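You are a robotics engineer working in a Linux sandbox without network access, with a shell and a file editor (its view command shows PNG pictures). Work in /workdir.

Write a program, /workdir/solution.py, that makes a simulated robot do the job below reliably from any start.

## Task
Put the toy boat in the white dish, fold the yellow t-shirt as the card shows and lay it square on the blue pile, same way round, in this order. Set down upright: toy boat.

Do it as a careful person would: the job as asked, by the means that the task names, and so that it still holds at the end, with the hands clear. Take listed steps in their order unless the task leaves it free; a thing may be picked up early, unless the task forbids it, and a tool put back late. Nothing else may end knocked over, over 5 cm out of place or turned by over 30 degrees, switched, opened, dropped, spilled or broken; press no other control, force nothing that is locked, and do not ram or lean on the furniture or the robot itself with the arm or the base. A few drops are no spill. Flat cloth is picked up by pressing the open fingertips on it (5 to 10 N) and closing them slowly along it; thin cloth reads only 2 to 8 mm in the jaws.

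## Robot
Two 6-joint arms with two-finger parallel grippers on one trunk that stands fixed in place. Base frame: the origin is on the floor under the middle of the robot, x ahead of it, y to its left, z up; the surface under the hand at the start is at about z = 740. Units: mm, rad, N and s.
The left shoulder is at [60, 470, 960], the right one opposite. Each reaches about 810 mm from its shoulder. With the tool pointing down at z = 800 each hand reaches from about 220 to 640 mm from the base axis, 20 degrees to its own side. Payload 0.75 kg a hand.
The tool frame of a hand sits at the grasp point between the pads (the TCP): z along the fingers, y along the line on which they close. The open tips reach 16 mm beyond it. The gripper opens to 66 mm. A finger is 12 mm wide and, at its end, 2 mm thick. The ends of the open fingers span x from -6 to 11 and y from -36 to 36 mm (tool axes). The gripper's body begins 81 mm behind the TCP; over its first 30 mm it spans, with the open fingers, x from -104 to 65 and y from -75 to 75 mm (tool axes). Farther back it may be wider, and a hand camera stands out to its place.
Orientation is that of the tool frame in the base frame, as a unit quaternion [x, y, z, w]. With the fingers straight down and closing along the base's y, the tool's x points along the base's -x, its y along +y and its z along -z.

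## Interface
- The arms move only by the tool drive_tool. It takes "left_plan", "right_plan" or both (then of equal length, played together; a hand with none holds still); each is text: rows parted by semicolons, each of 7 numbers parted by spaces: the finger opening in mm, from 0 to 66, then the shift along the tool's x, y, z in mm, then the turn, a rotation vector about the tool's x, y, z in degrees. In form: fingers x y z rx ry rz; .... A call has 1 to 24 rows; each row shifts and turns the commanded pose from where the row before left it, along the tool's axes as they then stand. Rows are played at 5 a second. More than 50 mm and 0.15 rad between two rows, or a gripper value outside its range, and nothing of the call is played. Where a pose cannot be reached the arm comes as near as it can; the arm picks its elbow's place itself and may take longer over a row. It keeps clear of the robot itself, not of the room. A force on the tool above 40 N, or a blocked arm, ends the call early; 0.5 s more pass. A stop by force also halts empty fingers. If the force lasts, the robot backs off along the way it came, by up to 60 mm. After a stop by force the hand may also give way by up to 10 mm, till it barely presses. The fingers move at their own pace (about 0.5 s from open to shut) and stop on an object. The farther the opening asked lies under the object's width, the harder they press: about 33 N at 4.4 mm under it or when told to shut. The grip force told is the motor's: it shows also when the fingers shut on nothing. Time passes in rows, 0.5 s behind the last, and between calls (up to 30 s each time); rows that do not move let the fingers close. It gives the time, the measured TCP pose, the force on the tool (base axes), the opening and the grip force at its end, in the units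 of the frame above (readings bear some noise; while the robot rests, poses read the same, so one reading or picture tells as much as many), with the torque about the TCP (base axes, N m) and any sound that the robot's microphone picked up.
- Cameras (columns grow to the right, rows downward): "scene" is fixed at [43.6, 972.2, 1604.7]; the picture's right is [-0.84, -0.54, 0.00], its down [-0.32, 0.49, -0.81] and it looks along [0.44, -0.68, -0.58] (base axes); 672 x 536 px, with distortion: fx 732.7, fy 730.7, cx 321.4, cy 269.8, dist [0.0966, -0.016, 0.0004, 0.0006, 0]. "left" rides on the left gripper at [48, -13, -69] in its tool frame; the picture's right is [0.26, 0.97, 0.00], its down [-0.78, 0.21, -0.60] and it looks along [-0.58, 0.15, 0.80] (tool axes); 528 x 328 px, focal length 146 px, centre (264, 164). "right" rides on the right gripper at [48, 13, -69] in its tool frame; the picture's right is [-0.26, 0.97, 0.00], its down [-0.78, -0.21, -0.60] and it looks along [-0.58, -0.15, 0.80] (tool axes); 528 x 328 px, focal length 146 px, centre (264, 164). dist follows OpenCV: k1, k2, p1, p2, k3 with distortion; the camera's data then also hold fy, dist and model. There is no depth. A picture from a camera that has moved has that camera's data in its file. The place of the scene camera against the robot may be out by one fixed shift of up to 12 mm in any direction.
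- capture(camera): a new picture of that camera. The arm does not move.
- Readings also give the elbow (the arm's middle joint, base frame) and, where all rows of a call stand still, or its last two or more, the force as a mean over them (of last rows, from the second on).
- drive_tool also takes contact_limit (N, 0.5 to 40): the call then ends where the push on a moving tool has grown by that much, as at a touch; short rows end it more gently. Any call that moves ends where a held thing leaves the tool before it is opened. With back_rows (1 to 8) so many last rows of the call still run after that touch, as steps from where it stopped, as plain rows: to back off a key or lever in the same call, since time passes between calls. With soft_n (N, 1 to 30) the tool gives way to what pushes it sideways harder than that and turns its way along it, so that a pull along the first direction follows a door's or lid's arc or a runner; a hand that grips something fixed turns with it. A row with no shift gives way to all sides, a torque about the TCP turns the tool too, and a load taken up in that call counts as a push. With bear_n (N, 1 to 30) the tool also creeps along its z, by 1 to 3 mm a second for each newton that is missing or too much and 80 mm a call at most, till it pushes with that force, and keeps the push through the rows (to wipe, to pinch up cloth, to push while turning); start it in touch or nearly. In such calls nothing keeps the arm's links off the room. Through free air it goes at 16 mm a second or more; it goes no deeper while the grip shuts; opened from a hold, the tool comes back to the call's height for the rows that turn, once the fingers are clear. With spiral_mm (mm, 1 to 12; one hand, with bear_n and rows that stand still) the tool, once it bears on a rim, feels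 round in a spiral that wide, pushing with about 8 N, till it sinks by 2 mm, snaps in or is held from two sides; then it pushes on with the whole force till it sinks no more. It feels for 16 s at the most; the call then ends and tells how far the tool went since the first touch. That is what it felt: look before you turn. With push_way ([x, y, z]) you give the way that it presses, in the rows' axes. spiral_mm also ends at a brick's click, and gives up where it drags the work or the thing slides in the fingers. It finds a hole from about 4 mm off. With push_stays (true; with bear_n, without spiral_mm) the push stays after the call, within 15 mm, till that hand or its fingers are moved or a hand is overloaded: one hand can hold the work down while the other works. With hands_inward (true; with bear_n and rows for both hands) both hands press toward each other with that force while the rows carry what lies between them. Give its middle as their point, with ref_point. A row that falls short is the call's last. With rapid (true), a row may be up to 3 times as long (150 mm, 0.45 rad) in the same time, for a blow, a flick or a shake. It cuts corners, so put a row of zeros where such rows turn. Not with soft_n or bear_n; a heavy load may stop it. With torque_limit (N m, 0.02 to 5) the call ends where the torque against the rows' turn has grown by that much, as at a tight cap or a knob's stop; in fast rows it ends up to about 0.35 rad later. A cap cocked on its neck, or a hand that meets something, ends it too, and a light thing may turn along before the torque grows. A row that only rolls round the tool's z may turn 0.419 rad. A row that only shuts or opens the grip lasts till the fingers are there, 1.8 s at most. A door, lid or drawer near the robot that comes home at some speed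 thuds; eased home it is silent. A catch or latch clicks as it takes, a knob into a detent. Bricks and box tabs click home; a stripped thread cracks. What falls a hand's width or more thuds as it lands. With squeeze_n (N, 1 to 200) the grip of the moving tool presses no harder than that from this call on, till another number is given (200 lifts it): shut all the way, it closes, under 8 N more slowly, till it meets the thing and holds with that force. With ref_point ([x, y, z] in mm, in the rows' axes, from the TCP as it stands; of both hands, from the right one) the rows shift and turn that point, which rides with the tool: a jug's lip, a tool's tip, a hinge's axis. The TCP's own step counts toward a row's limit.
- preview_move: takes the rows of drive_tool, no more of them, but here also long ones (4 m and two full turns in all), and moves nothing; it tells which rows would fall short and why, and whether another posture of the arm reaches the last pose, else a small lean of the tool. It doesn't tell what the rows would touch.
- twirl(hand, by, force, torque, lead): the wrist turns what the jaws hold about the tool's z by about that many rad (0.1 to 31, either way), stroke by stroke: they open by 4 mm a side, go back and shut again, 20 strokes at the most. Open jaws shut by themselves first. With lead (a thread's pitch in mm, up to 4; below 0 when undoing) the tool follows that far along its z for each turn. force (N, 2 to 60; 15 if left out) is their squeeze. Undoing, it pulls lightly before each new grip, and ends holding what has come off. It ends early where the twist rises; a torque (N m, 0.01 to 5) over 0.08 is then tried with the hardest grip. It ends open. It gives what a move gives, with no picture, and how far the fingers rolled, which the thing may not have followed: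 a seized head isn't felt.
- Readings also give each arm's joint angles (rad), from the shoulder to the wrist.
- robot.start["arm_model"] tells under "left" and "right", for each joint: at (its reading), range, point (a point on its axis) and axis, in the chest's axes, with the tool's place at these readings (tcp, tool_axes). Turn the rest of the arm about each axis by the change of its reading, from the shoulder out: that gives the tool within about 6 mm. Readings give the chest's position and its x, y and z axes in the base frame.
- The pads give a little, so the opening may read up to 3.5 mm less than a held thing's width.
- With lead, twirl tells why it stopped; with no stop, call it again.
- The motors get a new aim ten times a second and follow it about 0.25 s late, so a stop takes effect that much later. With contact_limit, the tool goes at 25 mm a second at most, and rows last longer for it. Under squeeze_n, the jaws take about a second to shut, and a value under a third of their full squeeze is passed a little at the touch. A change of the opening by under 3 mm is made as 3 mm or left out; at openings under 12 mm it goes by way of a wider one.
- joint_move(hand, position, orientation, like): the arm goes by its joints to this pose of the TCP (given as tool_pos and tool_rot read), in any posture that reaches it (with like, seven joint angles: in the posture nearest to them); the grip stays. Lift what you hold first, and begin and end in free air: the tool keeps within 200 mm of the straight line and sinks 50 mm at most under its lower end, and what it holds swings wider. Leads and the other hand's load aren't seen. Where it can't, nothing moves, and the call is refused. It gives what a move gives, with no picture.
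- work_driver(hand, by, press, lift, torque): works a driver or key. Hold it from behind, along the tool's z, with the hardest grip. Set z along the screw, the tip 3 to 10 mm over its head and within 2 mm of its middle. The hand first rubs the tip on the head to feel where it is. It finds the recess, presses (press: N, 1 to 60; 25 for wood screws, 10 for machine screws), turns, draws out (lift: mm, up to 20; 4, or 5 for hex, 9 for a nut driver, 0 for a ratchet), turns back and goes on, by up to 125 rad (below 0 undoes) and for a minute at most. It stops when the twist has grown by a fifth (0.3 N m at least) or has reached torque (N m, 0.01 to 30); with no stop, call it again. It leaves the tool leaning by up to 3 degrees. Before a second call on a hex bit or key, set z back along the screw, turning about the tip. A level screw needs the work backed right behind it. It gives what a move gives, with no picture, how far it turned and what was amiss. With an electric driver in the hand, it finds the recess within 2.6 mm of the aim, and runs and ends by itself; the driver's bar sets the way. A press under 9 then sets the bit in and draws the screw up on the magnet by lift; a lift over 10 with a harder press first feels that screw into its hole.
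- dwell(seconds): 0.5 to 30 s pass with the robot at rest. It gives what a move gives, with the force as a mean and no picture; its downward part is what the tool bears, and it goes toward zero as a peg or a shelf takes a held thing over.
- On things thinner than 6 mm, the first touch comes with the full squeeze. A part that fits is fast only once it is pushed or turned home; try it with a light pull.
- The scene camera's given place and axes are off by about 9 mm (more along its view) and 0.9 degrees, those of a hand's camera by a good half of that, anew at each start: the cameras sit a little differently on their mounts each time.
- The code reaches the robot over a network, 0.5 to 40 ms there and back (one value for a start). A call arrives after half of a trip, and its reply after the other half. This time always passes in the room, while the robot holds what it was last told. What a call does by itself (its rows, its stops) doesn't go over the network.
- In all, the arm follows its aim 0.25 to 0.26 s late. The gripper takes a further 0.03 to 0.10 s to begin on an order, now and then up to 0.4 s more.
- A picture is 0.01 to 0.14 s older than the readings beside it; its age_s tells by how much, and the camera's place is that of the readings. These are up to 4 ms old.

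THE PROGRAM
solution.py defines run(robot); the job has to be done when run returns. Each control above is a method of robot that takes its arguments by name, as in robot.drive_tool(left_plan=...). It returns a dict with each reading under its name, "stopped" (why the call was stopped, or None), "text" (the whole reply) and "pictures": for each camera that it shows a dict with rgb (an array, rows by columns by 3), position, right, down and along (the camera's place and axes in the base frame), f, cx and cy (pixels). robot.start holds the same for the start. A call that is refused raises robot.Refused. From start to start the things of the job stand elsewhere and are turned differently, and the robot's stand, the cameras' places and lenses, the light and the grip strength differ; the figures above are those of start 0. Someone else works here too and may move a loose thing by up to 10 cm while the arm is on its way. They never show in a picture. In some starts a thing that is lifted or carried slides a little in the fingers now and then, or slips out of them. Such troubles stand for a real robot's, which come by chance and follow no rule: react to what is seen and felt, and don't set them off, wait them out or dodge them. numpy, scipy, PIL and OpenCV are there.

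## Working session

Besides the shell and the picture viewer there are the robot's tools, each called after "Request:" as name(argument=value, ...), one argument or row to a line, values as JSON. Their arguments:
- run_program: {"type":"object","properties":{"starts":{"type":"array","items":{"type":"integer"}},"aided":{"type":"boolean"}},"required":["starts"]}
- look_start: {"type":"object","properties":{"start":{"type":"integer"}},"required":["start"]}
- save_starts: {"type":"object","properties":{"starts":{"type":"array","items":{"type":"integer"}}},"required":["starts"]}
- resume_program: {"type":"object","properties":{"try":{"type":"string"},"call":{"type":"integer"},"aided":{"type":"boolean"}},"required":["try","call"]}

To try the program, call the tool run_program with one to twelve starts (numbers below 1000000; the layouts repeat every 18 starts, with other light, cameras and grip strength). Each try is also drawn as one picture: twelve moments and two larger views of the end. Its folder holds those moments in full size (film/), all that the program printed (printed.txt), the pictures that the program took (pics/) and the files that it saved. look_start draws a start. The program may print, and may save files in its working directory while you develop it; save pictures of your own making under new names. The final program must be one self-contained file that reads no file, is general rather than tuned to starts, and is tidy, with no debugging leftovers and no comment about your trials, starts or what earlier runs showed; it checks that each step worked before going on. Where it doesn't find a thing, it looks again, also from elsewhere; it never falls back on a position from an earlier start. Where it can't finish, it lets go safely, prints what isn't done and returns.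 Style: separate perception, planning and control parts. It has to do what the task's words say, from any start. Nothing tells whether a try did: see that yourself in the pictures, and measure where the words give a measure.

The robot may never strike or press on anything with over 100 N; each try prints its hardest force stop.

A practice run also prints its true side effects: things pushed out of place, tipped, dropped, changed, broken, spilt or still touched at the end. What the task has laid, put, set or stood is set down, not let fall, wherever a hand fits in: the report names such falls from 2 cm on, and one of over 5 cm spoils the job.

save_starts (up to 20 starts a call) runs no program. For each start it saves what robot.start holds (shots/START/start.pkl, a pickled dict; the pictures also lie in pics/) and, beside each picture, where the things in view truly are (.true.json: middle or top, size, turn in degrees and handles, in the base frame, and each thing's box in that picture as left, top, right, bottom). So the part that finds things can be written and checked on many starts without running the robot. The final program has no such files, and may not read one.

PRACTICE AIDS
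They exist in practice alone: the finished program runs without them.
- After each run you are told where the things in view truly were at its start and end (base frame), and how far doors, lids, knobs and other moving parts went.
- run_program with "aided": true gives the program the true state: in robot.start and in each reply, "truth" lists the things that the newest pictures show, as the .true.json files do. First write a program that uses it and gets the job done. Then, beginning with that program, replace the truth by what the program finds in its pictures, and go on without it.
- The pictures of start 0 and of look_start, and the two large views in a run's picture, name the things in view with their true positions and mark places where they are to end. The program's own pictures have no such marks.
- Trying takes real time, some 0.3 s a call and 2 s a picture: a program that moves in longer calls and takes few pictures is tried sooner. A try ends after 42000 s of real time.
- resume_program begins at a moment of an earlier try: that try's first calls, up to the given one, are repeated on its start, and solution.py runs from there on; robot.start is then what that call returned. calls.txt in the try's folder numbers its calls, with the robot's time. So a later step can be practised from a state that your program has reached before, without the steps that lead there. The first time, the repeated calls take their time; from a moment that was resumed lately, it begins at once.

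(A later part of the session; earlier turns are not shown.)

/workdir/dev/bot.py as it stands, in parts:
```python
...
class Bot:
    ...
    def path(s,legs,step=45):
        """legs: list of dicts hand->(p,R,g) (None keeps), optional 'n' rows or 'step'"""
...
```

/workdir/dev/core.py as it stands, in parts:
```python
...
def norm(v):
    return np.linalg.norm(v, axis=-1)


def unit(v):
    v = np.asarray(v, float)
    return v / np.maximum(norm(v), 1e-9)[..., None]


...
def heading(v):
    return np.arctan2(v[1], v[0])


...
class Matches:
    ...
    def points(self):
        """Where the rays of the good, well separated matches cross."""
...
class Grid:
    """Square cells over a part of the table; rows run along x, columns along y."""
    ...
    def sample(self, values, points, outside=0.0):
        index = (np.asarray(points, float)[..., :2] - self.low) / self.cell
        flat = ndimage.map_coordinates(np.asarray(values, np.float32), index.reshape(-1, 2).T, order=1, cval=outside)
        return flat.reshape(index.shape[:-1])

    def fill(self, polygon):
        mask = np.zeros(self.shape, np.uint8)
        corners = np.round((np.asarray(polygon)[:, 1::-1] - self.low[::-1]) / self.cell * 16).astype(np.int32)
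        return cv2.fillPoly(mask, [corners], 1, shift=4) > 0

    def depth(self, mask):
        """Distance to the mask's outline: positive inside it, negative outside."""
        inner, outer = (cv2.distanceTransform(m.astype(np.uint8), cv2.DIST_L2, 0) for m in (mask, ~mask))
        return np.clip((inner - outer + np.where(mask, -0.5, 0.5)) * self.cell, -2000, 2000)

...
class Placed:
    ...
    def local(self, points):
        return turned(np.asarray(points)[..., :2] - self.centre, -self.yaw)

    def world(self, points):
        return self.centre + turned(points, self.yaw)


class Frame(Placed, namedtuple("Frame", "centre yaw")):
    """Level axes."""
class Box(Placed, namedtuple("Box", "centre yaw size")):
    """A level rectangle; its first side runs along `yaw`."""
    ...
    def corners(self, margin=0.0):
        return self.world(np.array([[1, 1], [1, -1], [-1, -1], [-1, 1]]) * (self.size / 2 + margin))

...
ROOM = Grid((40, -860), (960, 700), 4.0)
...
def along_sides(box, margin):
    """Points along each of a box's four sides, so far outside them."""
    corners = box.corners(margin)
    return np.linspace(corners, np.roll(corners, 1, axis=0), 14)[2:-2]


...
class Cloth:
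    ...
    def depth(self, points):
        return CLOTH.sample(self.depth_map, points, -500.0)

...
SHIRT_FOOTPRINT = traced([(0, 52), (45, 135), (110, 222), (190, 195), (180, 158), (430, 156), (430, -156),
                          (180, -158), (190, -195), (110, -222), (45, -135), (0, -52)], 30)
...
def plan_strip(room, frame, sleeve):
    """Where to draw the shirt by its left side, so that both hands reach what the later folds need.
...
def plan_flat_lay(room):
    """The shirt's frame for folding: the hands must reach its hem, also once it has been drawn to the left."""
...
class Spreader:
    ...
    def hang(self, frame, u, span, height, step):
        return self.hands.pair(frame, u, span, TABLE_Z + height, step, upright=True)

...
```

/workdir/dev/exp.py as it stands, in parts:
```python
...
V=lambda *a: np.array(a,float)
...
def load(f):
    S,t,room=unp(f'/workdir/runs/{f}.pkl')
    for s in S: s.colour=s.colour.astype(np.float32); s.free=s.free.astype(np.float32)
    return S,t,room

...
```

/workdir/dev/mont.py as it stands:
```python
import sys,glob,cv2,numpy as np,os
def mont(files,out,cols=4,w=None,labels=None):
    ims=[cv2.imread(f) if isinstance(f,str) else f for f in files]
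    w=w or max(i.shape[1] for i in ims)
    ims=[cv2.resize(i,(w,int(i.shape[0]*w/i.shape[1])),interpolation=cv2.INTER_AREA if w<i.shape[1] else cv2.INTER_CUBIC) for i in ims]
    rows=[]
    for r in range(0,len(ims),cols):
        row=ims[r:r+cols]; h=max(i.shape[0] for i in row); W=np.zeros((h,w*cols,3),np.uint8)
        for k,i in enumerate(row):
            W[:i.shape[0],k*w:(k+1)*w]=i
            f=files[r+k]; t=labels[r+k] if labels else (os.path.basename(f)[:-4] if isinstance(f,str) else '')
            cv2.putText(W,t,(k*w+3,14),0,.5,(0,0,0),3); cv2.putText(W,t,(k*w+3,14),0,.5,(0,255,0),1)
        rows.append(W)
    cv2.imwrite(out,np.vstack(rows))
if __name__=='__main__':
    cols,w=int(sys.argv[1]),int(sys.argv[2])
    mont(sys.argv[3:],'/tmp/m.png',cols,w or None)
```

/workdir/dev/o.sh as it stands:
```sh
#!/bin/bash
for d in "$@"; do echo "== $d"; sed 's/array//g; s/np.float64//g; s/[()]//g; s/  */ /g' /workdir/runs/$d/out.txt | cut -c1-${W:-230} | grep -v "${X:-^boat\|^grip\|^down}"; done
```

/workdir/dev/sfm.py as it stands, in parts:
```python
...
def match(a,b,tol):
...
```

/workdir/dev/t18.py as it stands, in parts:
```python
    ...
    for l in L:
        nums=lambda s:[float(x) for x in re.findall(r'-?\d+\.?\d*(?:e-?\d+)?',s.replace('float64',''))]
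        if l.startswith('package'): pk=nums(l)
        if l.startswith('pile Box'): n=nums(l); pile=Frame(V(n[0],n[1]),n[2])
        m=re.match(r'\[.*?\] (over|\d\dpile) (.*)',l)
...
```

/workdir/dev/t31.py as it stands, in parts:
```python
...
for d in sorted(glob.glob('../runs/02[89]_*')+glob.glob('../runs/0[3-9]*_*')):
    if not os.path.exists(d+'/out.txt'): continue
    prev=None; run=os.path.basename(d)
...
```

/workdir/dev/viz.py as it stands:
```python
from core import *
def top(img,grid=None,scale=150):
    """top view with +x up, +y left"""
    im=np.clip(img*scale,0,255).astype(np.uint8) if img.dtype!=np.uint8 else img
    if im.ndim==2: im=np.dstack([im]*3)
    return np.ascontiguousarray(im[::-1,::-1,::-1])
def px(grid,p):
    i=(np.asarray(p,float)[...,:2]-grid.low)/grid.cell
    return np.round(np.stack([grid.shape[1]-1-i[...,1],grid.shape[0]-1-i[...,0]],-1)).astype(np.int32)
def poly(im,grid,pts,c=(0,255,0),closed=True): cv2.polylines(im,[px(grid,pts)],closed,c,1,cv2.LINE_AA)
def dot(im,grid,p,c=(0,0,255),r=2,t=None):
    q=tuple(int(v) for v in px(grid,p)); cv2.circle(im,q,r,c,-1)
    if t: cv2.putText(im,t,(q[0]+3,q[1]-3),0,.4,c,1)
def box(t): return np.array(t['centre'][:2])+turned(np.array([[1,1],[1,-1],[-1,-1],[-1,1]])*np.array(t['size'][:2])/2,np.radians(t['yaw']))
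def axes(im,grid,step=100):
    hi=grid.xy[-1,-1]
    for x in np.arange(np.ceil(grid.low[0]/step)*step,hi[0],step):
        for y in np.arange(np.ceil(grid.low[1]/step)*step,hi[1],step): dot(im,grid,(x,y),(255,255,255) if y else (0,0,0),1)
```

View /tmp/m.png

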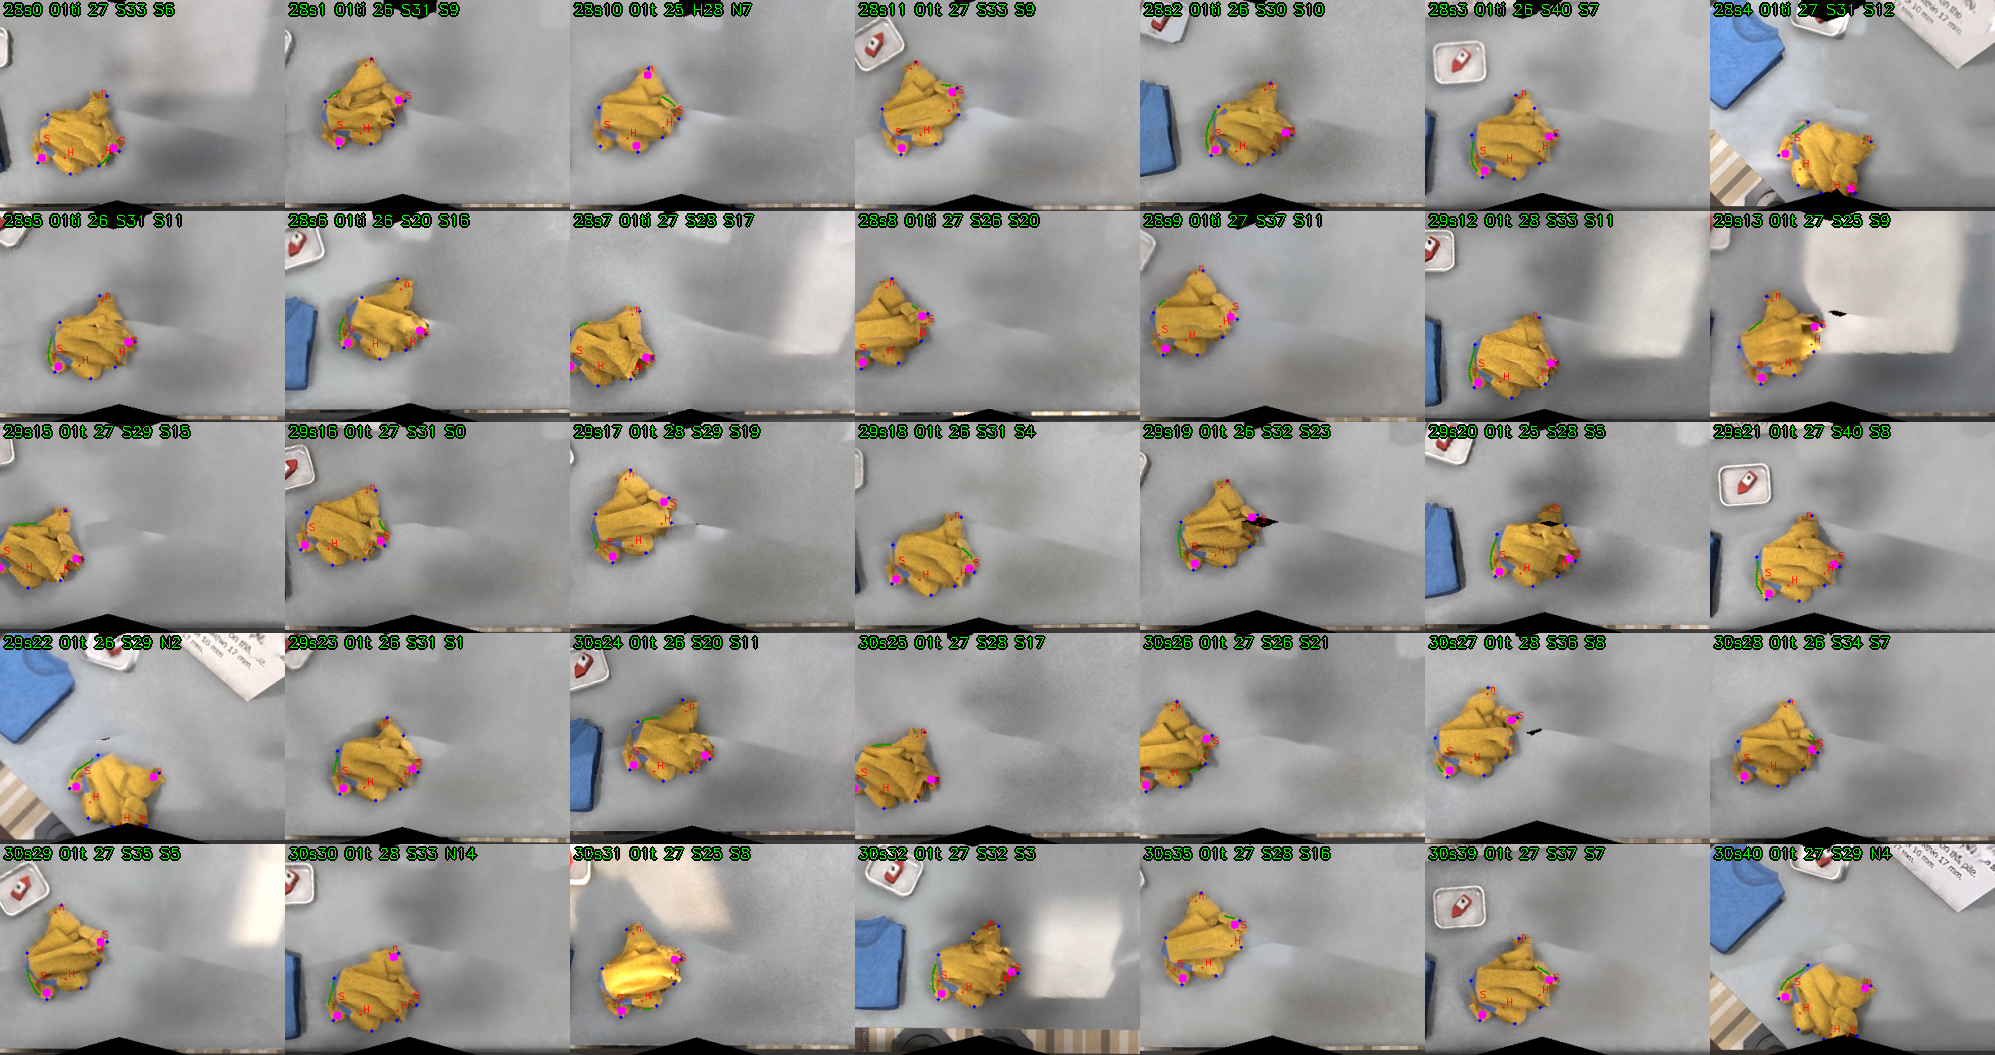

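```bash
cd /workdir/dev; cat t29.py; cat > t34.py <<'E'
from exp import *
from mont import mont
import glob,io,contextlib
def rooms():
    out={}
    for f in sorted(glob.glob('../runs/02[89]_*/s_01*.pkl')+glob.glob('../runs/02[89]_*/s_02*.pkl')+glob.glob('../runs/030_*/s_01*.pkl')):
        n=int(f.split('start')[1].split('/')[0]); out[n]=f[8:-4]
    return out
D=pickle.load(open('states.pkl','rb')); R={n:D[k] for n,k in rooms().items() if k in D}
WA=np.array([(200,-100),(450,90),(570,10),(650,-120),(680,-280),(400,-480),(200,-400)])
if __name__=='__main__':
    G=Grid((140,-520),(860,520),2.5); ims=[];ns=[]
    away=-ROOM.depth(ROOM.fill(WA))
    for n in sorted(R,key=lambda n:(n%18,n)):
        cl,t,room,_,_=R[n]; c=ROOM.sample(away,along_sides(room.dish,0)).min()
        if c>90: continue
        im=np.full(G.shape+(3,),255,np.uint8); axes(im,G)
        for p in cl.points[::5]: dot(im,G,p,(0,200,255),1)
        poly(im,G,room.table,(0,0,0)); poly(im,G,room.card.corners(),(100,100,100)); poly(im,G,room.pile.corners(),(255,0,0)); poly(im,G,room.dish.corners(),(0,0,255)); poly(im,G,WA,(200,200,200))
        with contextlib.redirect_stdout(io.StringIO()): f=plan_flat_lay(room); s=plan_strip(room,f,V(125,215))
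        poly(im,G,f.world(SHIRT_FOOTPRINT),(0,160,0)); poly(im,G,s.world(V((0,91),(432,78),(432,-78),(0,-91))),(200,0,200))
        ims.append(im); ns.append('%d L%d c%d'%(n,n%18,c))
    mont(ims,'/tmp/m.png',4,416,ns)
E
python3 t34.py
```

```text
from mock import *
rng=np.random.default_rng(0)
for s in (2,3,4,6,11,12,14,16,0):
    room=rooms[s][0]
    with contextlib.redirect_stdout(io.StringIO()): f=plan_flat_lay(room)
    print(s,f.centre,round(np.degrees(f.yaw)),room.dish.centre)
    for k in range(5):
        g=Frame(f.centre+rng.normal(0,7,2)+(7,-13),f.yaw+rng.normal(0.035,0.03))
        with contextlib.redirect_stdout(io.StringIO()): st=plan_strip(room,g,V(120,208))
        d=lambda h,p,F=st: norm(F.world(p)-SHOULDER[h][:2])
        print('    ',g.centre,round(np.degrees(g.yaw)),'pull',g.local(st.centre),round(np.degrees(st.yaw-g.yaw)),st.centre,'pinch %.0f Lhem %.0f Larc %.0f Ldown %.0f Rhem %.0f dish %.0f pile %.0f'%(d('left',(415,140),g),d('left',(420,70)),d('left',(412,25)),spare_reach('left',at_height(st.world((40,66)),784)),d('right',(420,-70)),room.dish.distance(st.world(SIDE_SEAM+(20,0))).min(),room.pile.distance(st.world(SIDE_SEAM+(20,0))).min()))
```

View /tmp/m.png

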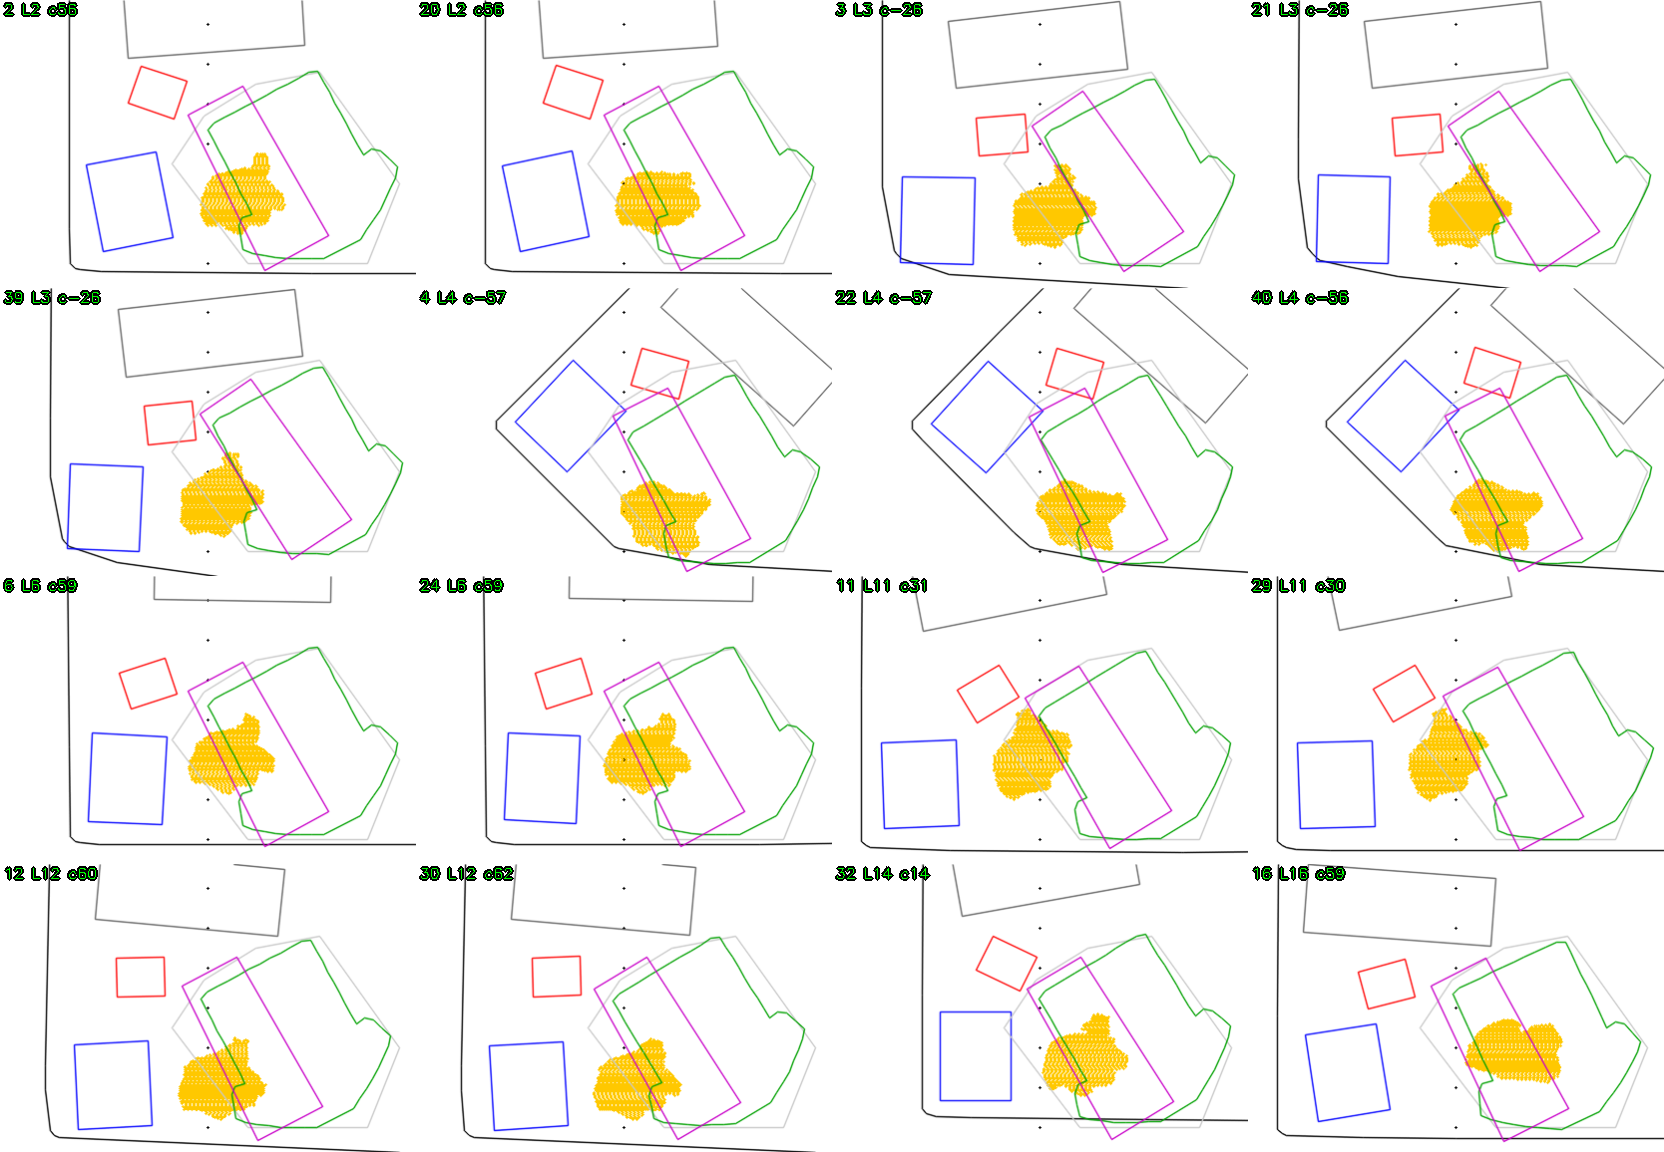

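```bash
cd /workdir/dev; cat > t35.py <<'E'
from exp import *
import glob,re,ast
num=lambda s: np.array([float(x) for x in re.findall(r'-?\d+\.?\d*',s)])
X=[]
for d in sorted(sum((glob.glob(f'../runs/{a}_*') for a in sys.argv[1:]),[])):
    if not os.path.exists(d+'/out.txt'): continue
    tips={}; e={}
    for l in open(d+'/out.txt'):
        l=l.replace('np.float64','').replace('array','')
        m=re.match(r'\[\d+ t=.*?\] (\d\d)?(package|over|mid|pile) (\[\[.*?\]\]) (\[.*?\])(.*)',l)
        if m: e[m[2]]=(num(m[4]),num(m[5]),num(m[3]).reshape(4,3))
        if l.startswith('  shut'):
            for h,r in re.findall(r"\('(left|right)',(.*?\]\), \(\[.*?\]\))",l): v=num(r); tips[h]=v[2:5]+v[5:8]
        if l.startswith('frame'): v=num(l); fr=Frame(v[:2],np.radians(v[2]))
        if l.startswith('package'): v=num(l); box=Box(v[:2],v[2],v[3:5])
        if l.startswith('hanging'): hg=num(l); T=dict(tips)
        if l.startswith('pile Box'): v=num(l); pile=Box(v[:2],v[2],v[3:5]); tp=Frame(v[5:7],np.radians(v[8]+90)) if len(v)>8 else pile
        if m and m[2]=='pile' and 'over' in e:
            gf=Frame((T['left']+T['right'])[:2]/2,heading(T['left']-T['right'])-np.pi/2)
            n0=gf.local(e['package'][0]); est=gf.local(fr.world((20,0))); L,Rr=e['over'][1][:3],e['over'][1][3:6]
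            ax=unit(L-Rr); dn=e['over'][0]-(L+Rr)/2; n1=dn@ax; mid=tp.local((L+Rr)/2)
            print('%-12s table true %4.0f %4.0f est %4.0f | span %3.0f>%3.0f dz %3.0f hang(grip) %4.0f len %3.0f | mid v %3.0f neck over %4.0f final %4.0f %4.0f | open %.1f %.1f boxyaw %.1f'%(os.path.basename(d),*n0,est[1],norm(T['left']-T['right']),norm(L-Rr),(L-Rr)[2],n1,-dn[2],mid[1],tp.local(e['over'][0])[1],*tp.local(e['pile'][0]),hg[0],hg[1],np.degrees(box.yaw-fr.yaw))); e={}
E
python3 t35.py 028 029 030
```

```text
028_start0   table true -185    5 est   12 | span 135>135 dz  -1 hang(grip)    7 len 191 | mid v   8 neck over   11 final   99   28 | open 8.4 6.1 boxyaw -0.6
028_start10  table true -196   17 est   26 | span 129>136 dz   9 hang(grip)   23 len 202 | mid v  13 neck over   51 final  119   55 | open 8.2 7.6 boxyaw -4.9
028_start2   table true -196   -0 est   -5 | span 169>173 dz  -6 hang(grip)   40 len 221 | mid v  -0 neck over   32 final   87   34 | open 4.0 4.3 boxyaw -10.2
028_start4   table true -203   -1 est   -8 | span 159>153 dz  -4 hang(grip)   10 len 200 | mid v  -2 neck over    5 final   96   25 | open 4.5 7.8 boxyaw -4.4
028_start5   table true -200    6 est    8 | span 134>139 dz   3 hang(grip)  -20 len 192 | mid v   0 neck over  -18 final   91  -20 | open 7.0 8.3 boxyaw -5.1
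028_start6   table true -204   21 est   11 | span 150>157 dz   6 hang(grip)   45 len 211 | mid v   2 neck over   55 final   88   56 | open 6.8 7.2 boxyaw -5.7
028_start8   table true -200   30 est   24 | span 137>148 dz   5 hang(grip)   45 len 212 | mid v   1 neck over   53 final  120   65 | open 7.8 6.0 boxyaw -7.1
028_start9   table true -186    5 est    6 | span 135>144 dz   2 hang(grip)  -17 len 195 | mid v  -0 neck over  -13 final   69  -27 | open 7.4 4.0 boxyaw -8.8
029_start12  table true -163    9 est   13 | span 159>167 dz  -2 hang(grip)   69 len 190 | mid v  -1 neck over   65 final  107   85 | open 5.8 4.0 boxyaw -3.4
029_start13  table true -175   14 est   15 | span 145>150 dz   3 hang(grip)  -12 len 174 | mid v   1 neck over   -7 final   70  -12 | open 7.6 8.7 boxyaw -3.0
029_start15  table true -168   10 est   -0 | span 152>153 dz  28 hang(grip)    4 len 175 | mid v   1 neck over   38 final   83   43 | open 7.3 8.2 boxyaw -20.6
029_start16  table true -157   30 est   18 | span 144>143 dz   9 hang(grip)   -4 len 172 | mid v  -1 neck over    6 final   86   15 | open 8.0 8.4 boxyaw -4.7
029_start17  table true -158   35 est   30 | span 176>177 dz   7 hang(grip)   10 len 159 | mid v  -0 neck over   16 final   88   19 | open 6.8 7.6 boxyaw -6.2
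029_start18  table true -167   12 est   24 | span 160>162 dz  -3 hang(grip)    5 len 166 | mid v   9 neck over   10 final   75   14 | open 7.8 8.1 boxyaw -5.9
029_start19  table true -170    4 est   14 | span 152>151 dz  -3 hang(grip)   -1 len 174 | mid v   1 neck over   -4 final   83    1 | open 6.5 7.9 boxyaw -0.7
029_start23  table true -176   18 est   23 | span 167>171 dz  12 hang(grip)   -3 len 177 | mid v  -3 neck over    6 final   79    9 | open 7.1 6.2 boxyaw -9.6
030_start24  table true -198   22 est   19 | span 147>156 dz -14 hang(grip)   16 len 195 | mid v   5 neck over    4 final   95   -2 | open 8.4 7.6 boxyaw 0.2
030_start25  table true -182   22 est   12 | span 140>146 dz   8 hang(grip)   28 len 175 | mid v   4 neck over   42 final   81   45 | open 7.0 7.0 boxyaw -5.8
030_start26  table true -188   17 est   20 | span 146>152 dz -11 hang(grip)    1 len 190 | mid v   8 neck over   -5 final  101    2 | open 8.4 8.0 boxyaw 0.2
030_start27  table true -177   11 est    8 | span 148>156 dz   7 hang(grip)   -6 len 193 | mid v   2 neck over    4 final  108   -1 | open 7.7 7.7 boxyaw -7.9
030_start28  table true -176   21 est   17 | span 143>150 dz   8 hang(grip)   -2 len 185 | mid v   5 neck over   13 final   95   14 | open 5.5 3.5 boxyaw -2.4
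030_start32  table true -167   23 est   22 | span 142>148 dz  -3 hang(grip)   14 len 182 | mid v  -1 neck over    9 final   98   11 | open 7.2 8.1 boxyaw 0.3
030_start35  table true -161  -17 est  -17 | span 157>158 dz   8 hang(grip)   59 len 198 | mid v  -1 neck over   68 final  102   91 | open 7.6 2.4 boxyaw -7.8
```

```bash
cd /workdir/dev; wc -l src/*; cat src/p00_head.py src/p10_kin.py src/p20_control.py
```

```text
    34 src/p00_head.py
   216 src/p10_kin.py
   155 src/p20_control.py
   118 src/p30_calib.py
   119 src/p40_see.py
   195 src/p45_find.py
   183 src/p47_shirt.py
   180 src/p50_plan.py
   234 src/p55_clothplan.py
   195 src/p60_job.py
   150 src/p70_cloth.py
   128 src/p75_spread.py
   123 src/p80_fold.py
   171 src/p85_stack.py
  2201 total
"""Put the toy boat in the dish, then fold the yellow t-shirt and lay it on the blue pile.

Parts: geometry and kinematics, control, perception, planning, and the job's steps.
Lengths are in mm, angles in rad, positions in the robot's base frame.
"""
import itertools
from collections import namedtuple

import cv2
import numpy as np
from scipy import ndimage
from scipy.optimize import least_squares
from scipy.spatial import cKDTree
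from scipy.spatial.transform import Rotation

class DBG: pass  #DBG
HANDS = ("left", "right")
TABLE_Z = 740.0
PILE_TOP = TABLE_Z + 42
UP = np.array([0.0, 0.0, 1.0])


class Trouble(Exception):
    """A step of the job could not be done."""


class Mishap(Trouble):
    """Something did not go as a step expected; things have to be looked at afresh."""


class OutOfReach(Mishap):
    """A planned move leads where an arm cannot go."""


# ======================================================================================
# Geometry and kinematics
# ======================================================================================

SHOULDER = {"left": np.array([60.0, 470.0, 960.0]), "right": np.array([60.0, -470.0, 960.0])}
MIRROR = {"left": -1.0, "right": 1.0}
UPPER_ARM = np.array([60.0, 0.0, 300.0])
UPPER_ARM_LOWEST = 1.385
FOREARM = 300.0
WRIST_TO_TCP, WRIST_SPAN = 199.7, 590.0
TCP_TO_TIP, TIP_TO_BODY = 16.0, 97.0
TRUNK_FACE, TRUNK_TOP = 170.0, 865.0
JOINT_LOW = np.array([-3.05, -1.81, 0.2, -3.05, -1.83, -3.05])
JOINT_HIGH = np.array([3.05, 1.22, 3.10, 3.05, 2.19, 3.05])

Pose = namedtuple("Pose", "p R")


def other(hand):
    return "left" if hand == "right" else "right"


def norm(v):
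    return np.linalg.norm(v, axis=-1)


def unit(v):
    v = np.asarray(v, float)
    return v / np.maximum(norm(v), 1e-9)[..., None]


def wrap(angle):
    return (angle + np.pi) % (2 * np.pi) - np.pi


def heading(v):
    return np.arctan2(v[1], v[0])


def direction(angle):
    return np.array([np.cos(angle), np.sin(angle)])


def left_of(v):
    return np.array([-v[1], v[0]])


def at_height(xy, z):
    xy = np.asarray(xy, float)[..., :2]
    return np.concatenate([xy, np.full(xy.shape[:-1] + (1,), z)], axis=-1)


def rot_y(angle):
    c, s = np.cos(angle), np.sin(angle)
    return np.array([[c, 0, s], [0, 1, 0], [-s, 0, c]])


def rot_z(angle):
    c, s = np.cos(angle), np.sin(angle)
    return np.array([[c, -s, 0], [s, c, 0], [0, 0, 1]])


def turned(points, angle):
    return np.asarray(points, float) @ rot_z(angle)[:2, :2].T


def from_rotvec(vector):
    return Rotation.from_rotvec(vector).as_matrix()


def to_rotvec(matrix):
    return Rotation.from_matrix(matrix).as_rotvec()


def moved(pose, shift):
    return Pose(pose.p + shift, pose.R)


def blend(a, b, t):
    return Pose(a.p + (b.p - a.p) * t, a.R @ from_rotvec(to_rotvec(a.R.T @ b.R) * t))


def tool_axes(yaw, lean=0.0, toward=None):
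    """Fingers down and closing across `yaw`, then leaned to point toward an azimuth."""
    toward = yaw if toward is None else toward
    axis = np.array([np.sin(toward), -np.cos(toward), 0.0])
    return from_rotvec(axis * lean) @ rot_z(yaw) @ np.diag([-1.0, 1.0, -1.0])


def tip_pose(tip, axes):
    """The tool pose that has the middle between the fingertips at `tip`."""
    return Pose(np.asarray(tip, float) - axes[:, 2] * TCP_TO_TIP, axes)


def tip_of(pose):
    return pose.p + pose.R[:, 2] * TCP_TO_TIP


def forward(hand, q):
    sign = MIRROR[hand]
    upper = rot_z(sign * q[0]) @ rot_y(q[1])
    fore = upper @ rot_y(q[2])
    axes = fore @ rot_z(sign * q[3]) @ rot_y(q[4]) @ rot_z(sign * q[5])
    wrist = SHOULDER[hand] + upper @ UPPER_ARM + fore[:, 2] * FOREARM
    return Pose(wrist + axes[:, 2] * WRIST_TO_TCP, axes)


def inverse(hand, pose):
    """Joint angles with the elbow up and the wrist bent down; None when out of reach."""
    sign, upper = MIRROR[hand], norm(UPPER_ARM)
    crank = np.arctan2(UPPER_ARM[0], UPPER_ARM[2])
    wrist = pose.p - pose.R[:, 2] * WRIST_TO_TCP - SHOULDER[hand]
    span = norm(wrist)
    if not 60 < span < upper + FOREARM:
        return None
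    swing = heading(wrist)
    rise = np.arccos((upper ** 2 + span ** 2 - FOREARM ** 2) / (2 * upper * span))
    shoulder = np.arctan2(norm(wrist[:2]), wrist[2]) - rise - crank
    elbow = np.arccos((span ** 2 - upper ** 2 - FOREARM ** 2) / (2 * upper * FOREARM)) + crank
    rest = (rot_z(swing) @ rot_y(shoulder + elbow)).T @ pose.R
    return np.array([sign * swing, shoulder, elbow, sign * np.arctan2(rest[1, 2], rest[0, 2]),
                     np.arccos(np.clip(rest[2, 2], -1, 1)), sign * np.arctan2(rest[2, 1], -rest[2, 0])])


def within_span(hand, pose):
    """Whether shoulder and elbow bring the wrist to this pose with a margin."""
    wrist = pose.p - pose.R[:, 2] * WRIST_TO_TCP - SHOULDER[hand]
    lowest_elbow = np.array([np.sin(UPPER_ARM_LOWEST), np.cos(UPPER_ARM_LOWEST)]) * norm(UPPER_ARM)
    in_plane = np.array([norm(wrist[:2]), wrist[2]])
    return 60 < norm(wrist) < WRIST_SPAN and (in_plane[1] > lowest_elbow[1] or norm(in_plane - lowest_elbow) < FOREARM)


def clear_of_trunk(pose):
    """Whether the gripper stays off the robot's trunk, a low slab behind the table's edge."""
    tip = tip_of(pose)
    body = tip - pose.R[:, 2] * TIP_TO_BODY
    return tip[2] > TRUNK_TOP or (tip[0] > 205 and body[0] > 268 - 0.3 * (tip[2] - TABLE_Z))


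def reachable(hand, pose):
    """Whether the arm takes this pose inside its limits and away from singular postures."""
    if not (within_span(hand, pose) and clear_of_trunk(pose)):
        return False
    q = inverse(hand, pose)
    return bool(np.all(q > JOINT_LOW + 0.1) and np.all(q < JOINT_HIGH - 0.02)
                and 0.2 < q[4] < 2.07 and abs(q[3]) < 1.9 and abs(q[5]) < 2.9)


# The gripper's body, its camera, its fingers and the wrist, as corners of boxes in the tool's axes.
GRIPPER_BOXES = np.array([[[-104, -75, -135], [65, 75, -81]], [[28, -34, -95], [62, 34, -60]],
                          [[-15, -50, -81], [15, 50, -20]], [[-8, -30, -20], [11, 30, 16]],
                          [[-50, -50, -250], [50, 50, -135]]], float)
GRIPPER_POINTS = np.array([point for box in GRIPPER_BOXES for point in itertools.product(*np.linspace(*box, 4).T)])


def body_points(pose):
    """Points all over the gripper behind its fingers."""
    return pose.p + GRIPPER_POINTS[GRIPPER_POINTS[:, 2] < -50] @ pose.R.T


def hand_gap(a, b):
    """About how much room is left between two grippers at these poses."""
    def gap(one, two):
        points = (one.p + GRIPPER_POINTS @ one.R.T - two.p) @ two.R
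        beyond = np.maximum(GRIPPER_BOXES[:, 0] - points[:, None], points[:, None] - GRIPPER_BOXES[:, 1])
        return (norm(np.maximum(beyond, 0)) + np.minimum(beyond.max(axis=-1), 0)).min()

    return 200.0 if norm(a.p - b.p) > 520 else min(gap(a, b), gap(b, a))


def azimuth(hand, point):
    return heading(np.asarray(point)[:2] - SHOULDER[hand][:2])


def leaned(pose, angle, toward):
    """The pose turned about its fingertips, so that it points more toward an azimuth."""
    return tip_pose(tip_of(pose), from_rotvec(np.array([np.sin(toward), -np.cos(toward), 0.0]) * angle) @ pose.R)


def yaw_of(axes):
    """The tool's yaw, once its lean is taken out."""
    upright = from_rotvec(unit(np.cross(axes[:, 2], -UP)) * np.arccos(np.clip(-axes[2, 2], -1, 1))) @ axes
    return heading(-upright[:, 0])


def made_reachable(hand, pose):
    """The pose with as little lean added or taken away as lets the arm reach it; None if none does."""
    if reachable(hand, pose):
        return pose
    tip = tip_of(pose)
    for share in (0.0, 0.5, 1.0):
        start = tip_pose(tip, blend(pose, Pose(tip, tool_axes(yaw_of(pose.R))), share).R)
        straight_wrist = within_span(hand, start) and inverse(hand, start)[4] < 1.2
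        for sign, angle in itertools.product((-1, 1) if straight_wrist else (1, -1), np.arange(0.0, 1.7, 0.02)):
            trial = leaned(start, sign * angle, azimuth(hand, tip))
            for _ in range(20):
                trial = trial if clear_of_trunk(trial) else leaned(trial, 0.04, np.pi)
            if reachable(hand, trial):
                return trial
    return None


def kept_apart(poses, movable, gap):
    """Both hands' poses, the movable ones turned about their fingertips until the gap is kept; or None."""
    poses = dict(poses)
    turns = [from_rotvec(0.05 * unit(axis)) for axis in itertools.product((-1, 0, 1), (-1, 0, 1), (0,)) if any(axis)]
    for _ in range(25):
        if hand_gap(*poses.values()) >= gap:
            return poses
        for hand in movable:
            trials = [tip_pose(tip_of(poses[hand]), turn @ poses[hand].R) for turn in turns + [rot_z(0.1), rot_z(-0.1)]]
            trials = [trial for trial in trials if reachable(hand, trial) and body_points(trial)[:, 2].min() > TABLE_Z + 8]
            poses[hand] = max(trials, key=lambda trial: hand_gap(trial, poses[other(hand)]), default=poses[hand])
    return None


# ======================================================================================
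# Control
# ======================================================================================

OPEN, SHUT = 66.0, 0.0
ROWS_PER_CALL = 24
ROW_SHIFT, ROW_TURN = 46.0, 0.135
HAND_GAP = 14.0

Leg = namedtuple("Leg", "poses grips step rows", defaults=({}, {}, 44.0, 1))


class Arms:
    """Moves both hands to true poses.

    The robot takes steps relative to its last command, so that command is tracked here.
    `offset` holds the calibrated errors of the joint readings, `push` what is added to
    the commanded joints to overcome their friction. After a stop a hand is `adrift`: its
    command is known only roughly until it is anchored again.
    """

    def __init__(self, robot):
        self.robot = robot
        self.offset = {hand: np.zeros(6) for hand in HANDS}
        self.push = {hand: np.zeros(6) for hand in HANDS}
        self.grip = {hand: OPEN for hand in HANDS}
        self.read, self.opening, self.force = {}, {}, {}
        self.adrift = set(HANDS)
        self._note(robot.start)
        self.command = dict(self.read)
        self.goal = dict(self.read)

    def _note(self, reply):
        self.time = reply["time_s"]
        for hand in HANDS:
            axes = Rotation.from_quat(reply[hand + "_tool_rot"]).as_matrix()
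            self.read[hand] = Pose(np.array(reply[hand + "_tool_pos"], float), axes)
            self.opening[hand] = reply[hand + "_opening"]
            self.force[hand] = np.array(reply[hand + "_wrist_force"], float)

    def _shifted(self, hand, pose, change):
        q = inverse(hand, pose)
        return pose if q is None else forward(hand, q + change)

    def pose(self, hand):
        """Where the tool truly is."""
        return self._shifted(hand, self.read[hand], self.offset[hand])

    def tip(self, hand):
        return tip_of(self.pose(hand))

    def set_offsets(self, offset):
        self.offset = offset
        self.goal = {hand: self._shifted(hand, self.command[hand], offset[hand] - self.push[hand])
                     for hand in HANDS}

    def _row(self, hand, pose, grip):
        last = self.command[hand]
        aim = self._shifted(hand, pose, self.push[hand] - self.offset[hand])
        shift = np.round(last.R.T @ (aim.p - last.p), 2)
        turn = np.round(np.degrees(to_rotvec(last.R.T @ aim.R)), 3)
        self.command[hand] = Pose(last.p + last.R @ shift, last.R @ from_rotvec(np.radians(turn)))
        return "%.1f %.2f %.2f %.2f %.3f %.3f %.3f" % (grip, *shift, *turn)

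    @staticmethod
    def _count_rows(starts, ends, step, turn):
        return int(np.ceil(max([max(norm(ends[h].p - starts[h].p) / step,
                                    norm(to_rotvec(starts[h].R.T @ ends[h].R)) / turn) for h in ends] + [1])))

    def _feasible(self, poses, others):
        """The poses, leaned as far as the arms' reach and the other hand demand."""
        fixed = {hand: made_reachable(hand, pose) for hand, pose in poses.items()}
        if any(pose is None for pose in fixed.values()):
            print('UNREACHABLE', {h: (tip_of(p), p.R[:, 2]) for h, p in poses.items() if fixed[h] is None})  #DBG
            raise OutOfReach("a move would leave the arms' reach")
        fixed = kept_apart({**others, **fixed}, poses, min(hand_gap(*others.values()), HAND_GAP))
        if fixed is None:
            print('HANDS MEET', {h: tip_of(p) for h, p in poses.items()})  #DBG
            raise OutOfReach("a move would make the hands meet")
        return {hand: fixed[hand] for hand in poses}

    def _interpolate(self, legs, rapid):
        """One (poses, grips) pair for each row; every pose is one that the arm can reach."""
        rows, poses, grips = [], dict(self.goal), dict(self.grip)
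        most_shift, most_turn = np.array([ROW_SHIFT, ROW_TURN]) * (3 if rapid else 1)
        for leg in legs:
            starts, ends, grips = dict(poses), self._feasible(leg.poses, poses), {**grips, **leg.grips}
            count = max(leg.rows, self._count_rows(starts, ends, leg.step, 0.9 * most_turn))
            for t in np.arange(1, count + 1) / count:
                stop = self._feasible({hand: blend(starts[hand], ends[hand], t) for hand in ends}, poses)
                pieces = self._count_rows(poses, stop, most_shift, most_turn)
                rows += [({**poses, **{hand: blend(poses[hand], stop[hand], part) for hand in stop}}, grips)
                         for part in np.arange(1, pieces + 1) / pieces]
                poses = rows[-1][0]
        return rows

    def move(self, *legs, **options):
        """Plays the legs one after the other; False if the robot stopped or fell short on the way."""
        hands = [h for h in HANDS if any(h in leg.poses or h in leg.grips for leg in legs)]
        if any(leg.step > ROW_SHIFT for leg in legs):
            options["rapid"] = True
        rows = self._interpolate(legs, "rapid" in options)
        for first in range(0, len(rows), ROWS_PER_CALL):
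            part = rows[first:first + ROWS_PER_CALL]
            plans = {hand + "_plan": ";".join(self._row(hand, poses[hand], grips[hand]) for poses, grips in part)
                     for hand in hands}
            reply = self.robot.drive_tool(**plans, **options)
            self._note(reply)
            self.goal, self.grip = part[-1]
            if reply["stopped"] or "out of reach" in reply["text"]:
                print('TEXT', reply["text"][reply["text"].find('chest axes') + 60:][:400].replace('\n', ' / '))  #DBG
                for hand in hands:
                    self._restart_from_reading(hand)
                return False
        return True

    def _restart_from_reading(self, hand):
        self.adrift.add(hand)
        self.command[hand] = self.read[hand]
        self.goal[hand] = self.pose(hand)
        self.push[hand] = np.zeros(6)

    def book_creep(self, hand):
        """Takes the level way that a pressing move has crept into the tracked command."""
        crept = at_height(self.tip(hand) - tip_of(self.goal[hand]), 0)
        self.goal[hand], self.command[hand] = moved(self.goal[hand], crept), moved(self.command[hand], crept)
        self.adrift.add(hand)

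    def go(self, poses, step=44.0):
        """A straight move that ends at rest."""
        return self.move(Leg(poses, step=step), Leg())

    def anchor(self, hand, pose):
        """A move in free air to an absolute pose, which makes the tracked command exact."""
        aim = self._shifted(hand, pose, -self.offset[hand])
        self._note(self.robot.joint_move(hand=hand, position=aim.p.tolist(),
                                         orientation=Rotation.from_matrix(aim.R).as_quat().tolist()))
        self.command[hand], self.goal[hand], self.push[hand] = aim, pose, np.zeros(6)
        self.adrift.discard(hand)

    def settle(self, hands, tolerance=2.0, tries=3):
        """Works off what friction leaves between the goal and the true fingertips."""
        for _ in range(tries):
            off = [h for h in hands if norm(self.tip(h) - tip_of(self.goal[h])) > tolerance]
            if not off:
                return
            for hand in off:
                error = inverse(hand, self.goal[hand]) - inverse(hand, self.pose(hand))
                self.push[hand] = np.clip(self.push[hand] + error, -0.035, 0.035)
            self.move(Leg({hand: self.goal[hand] for hand in off}))

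    def capture(self, hand):
        return Shot(hand, self.robot.capture(camera=hand)["pictures"][hand], self.read[hand], self.opening[hand])
```

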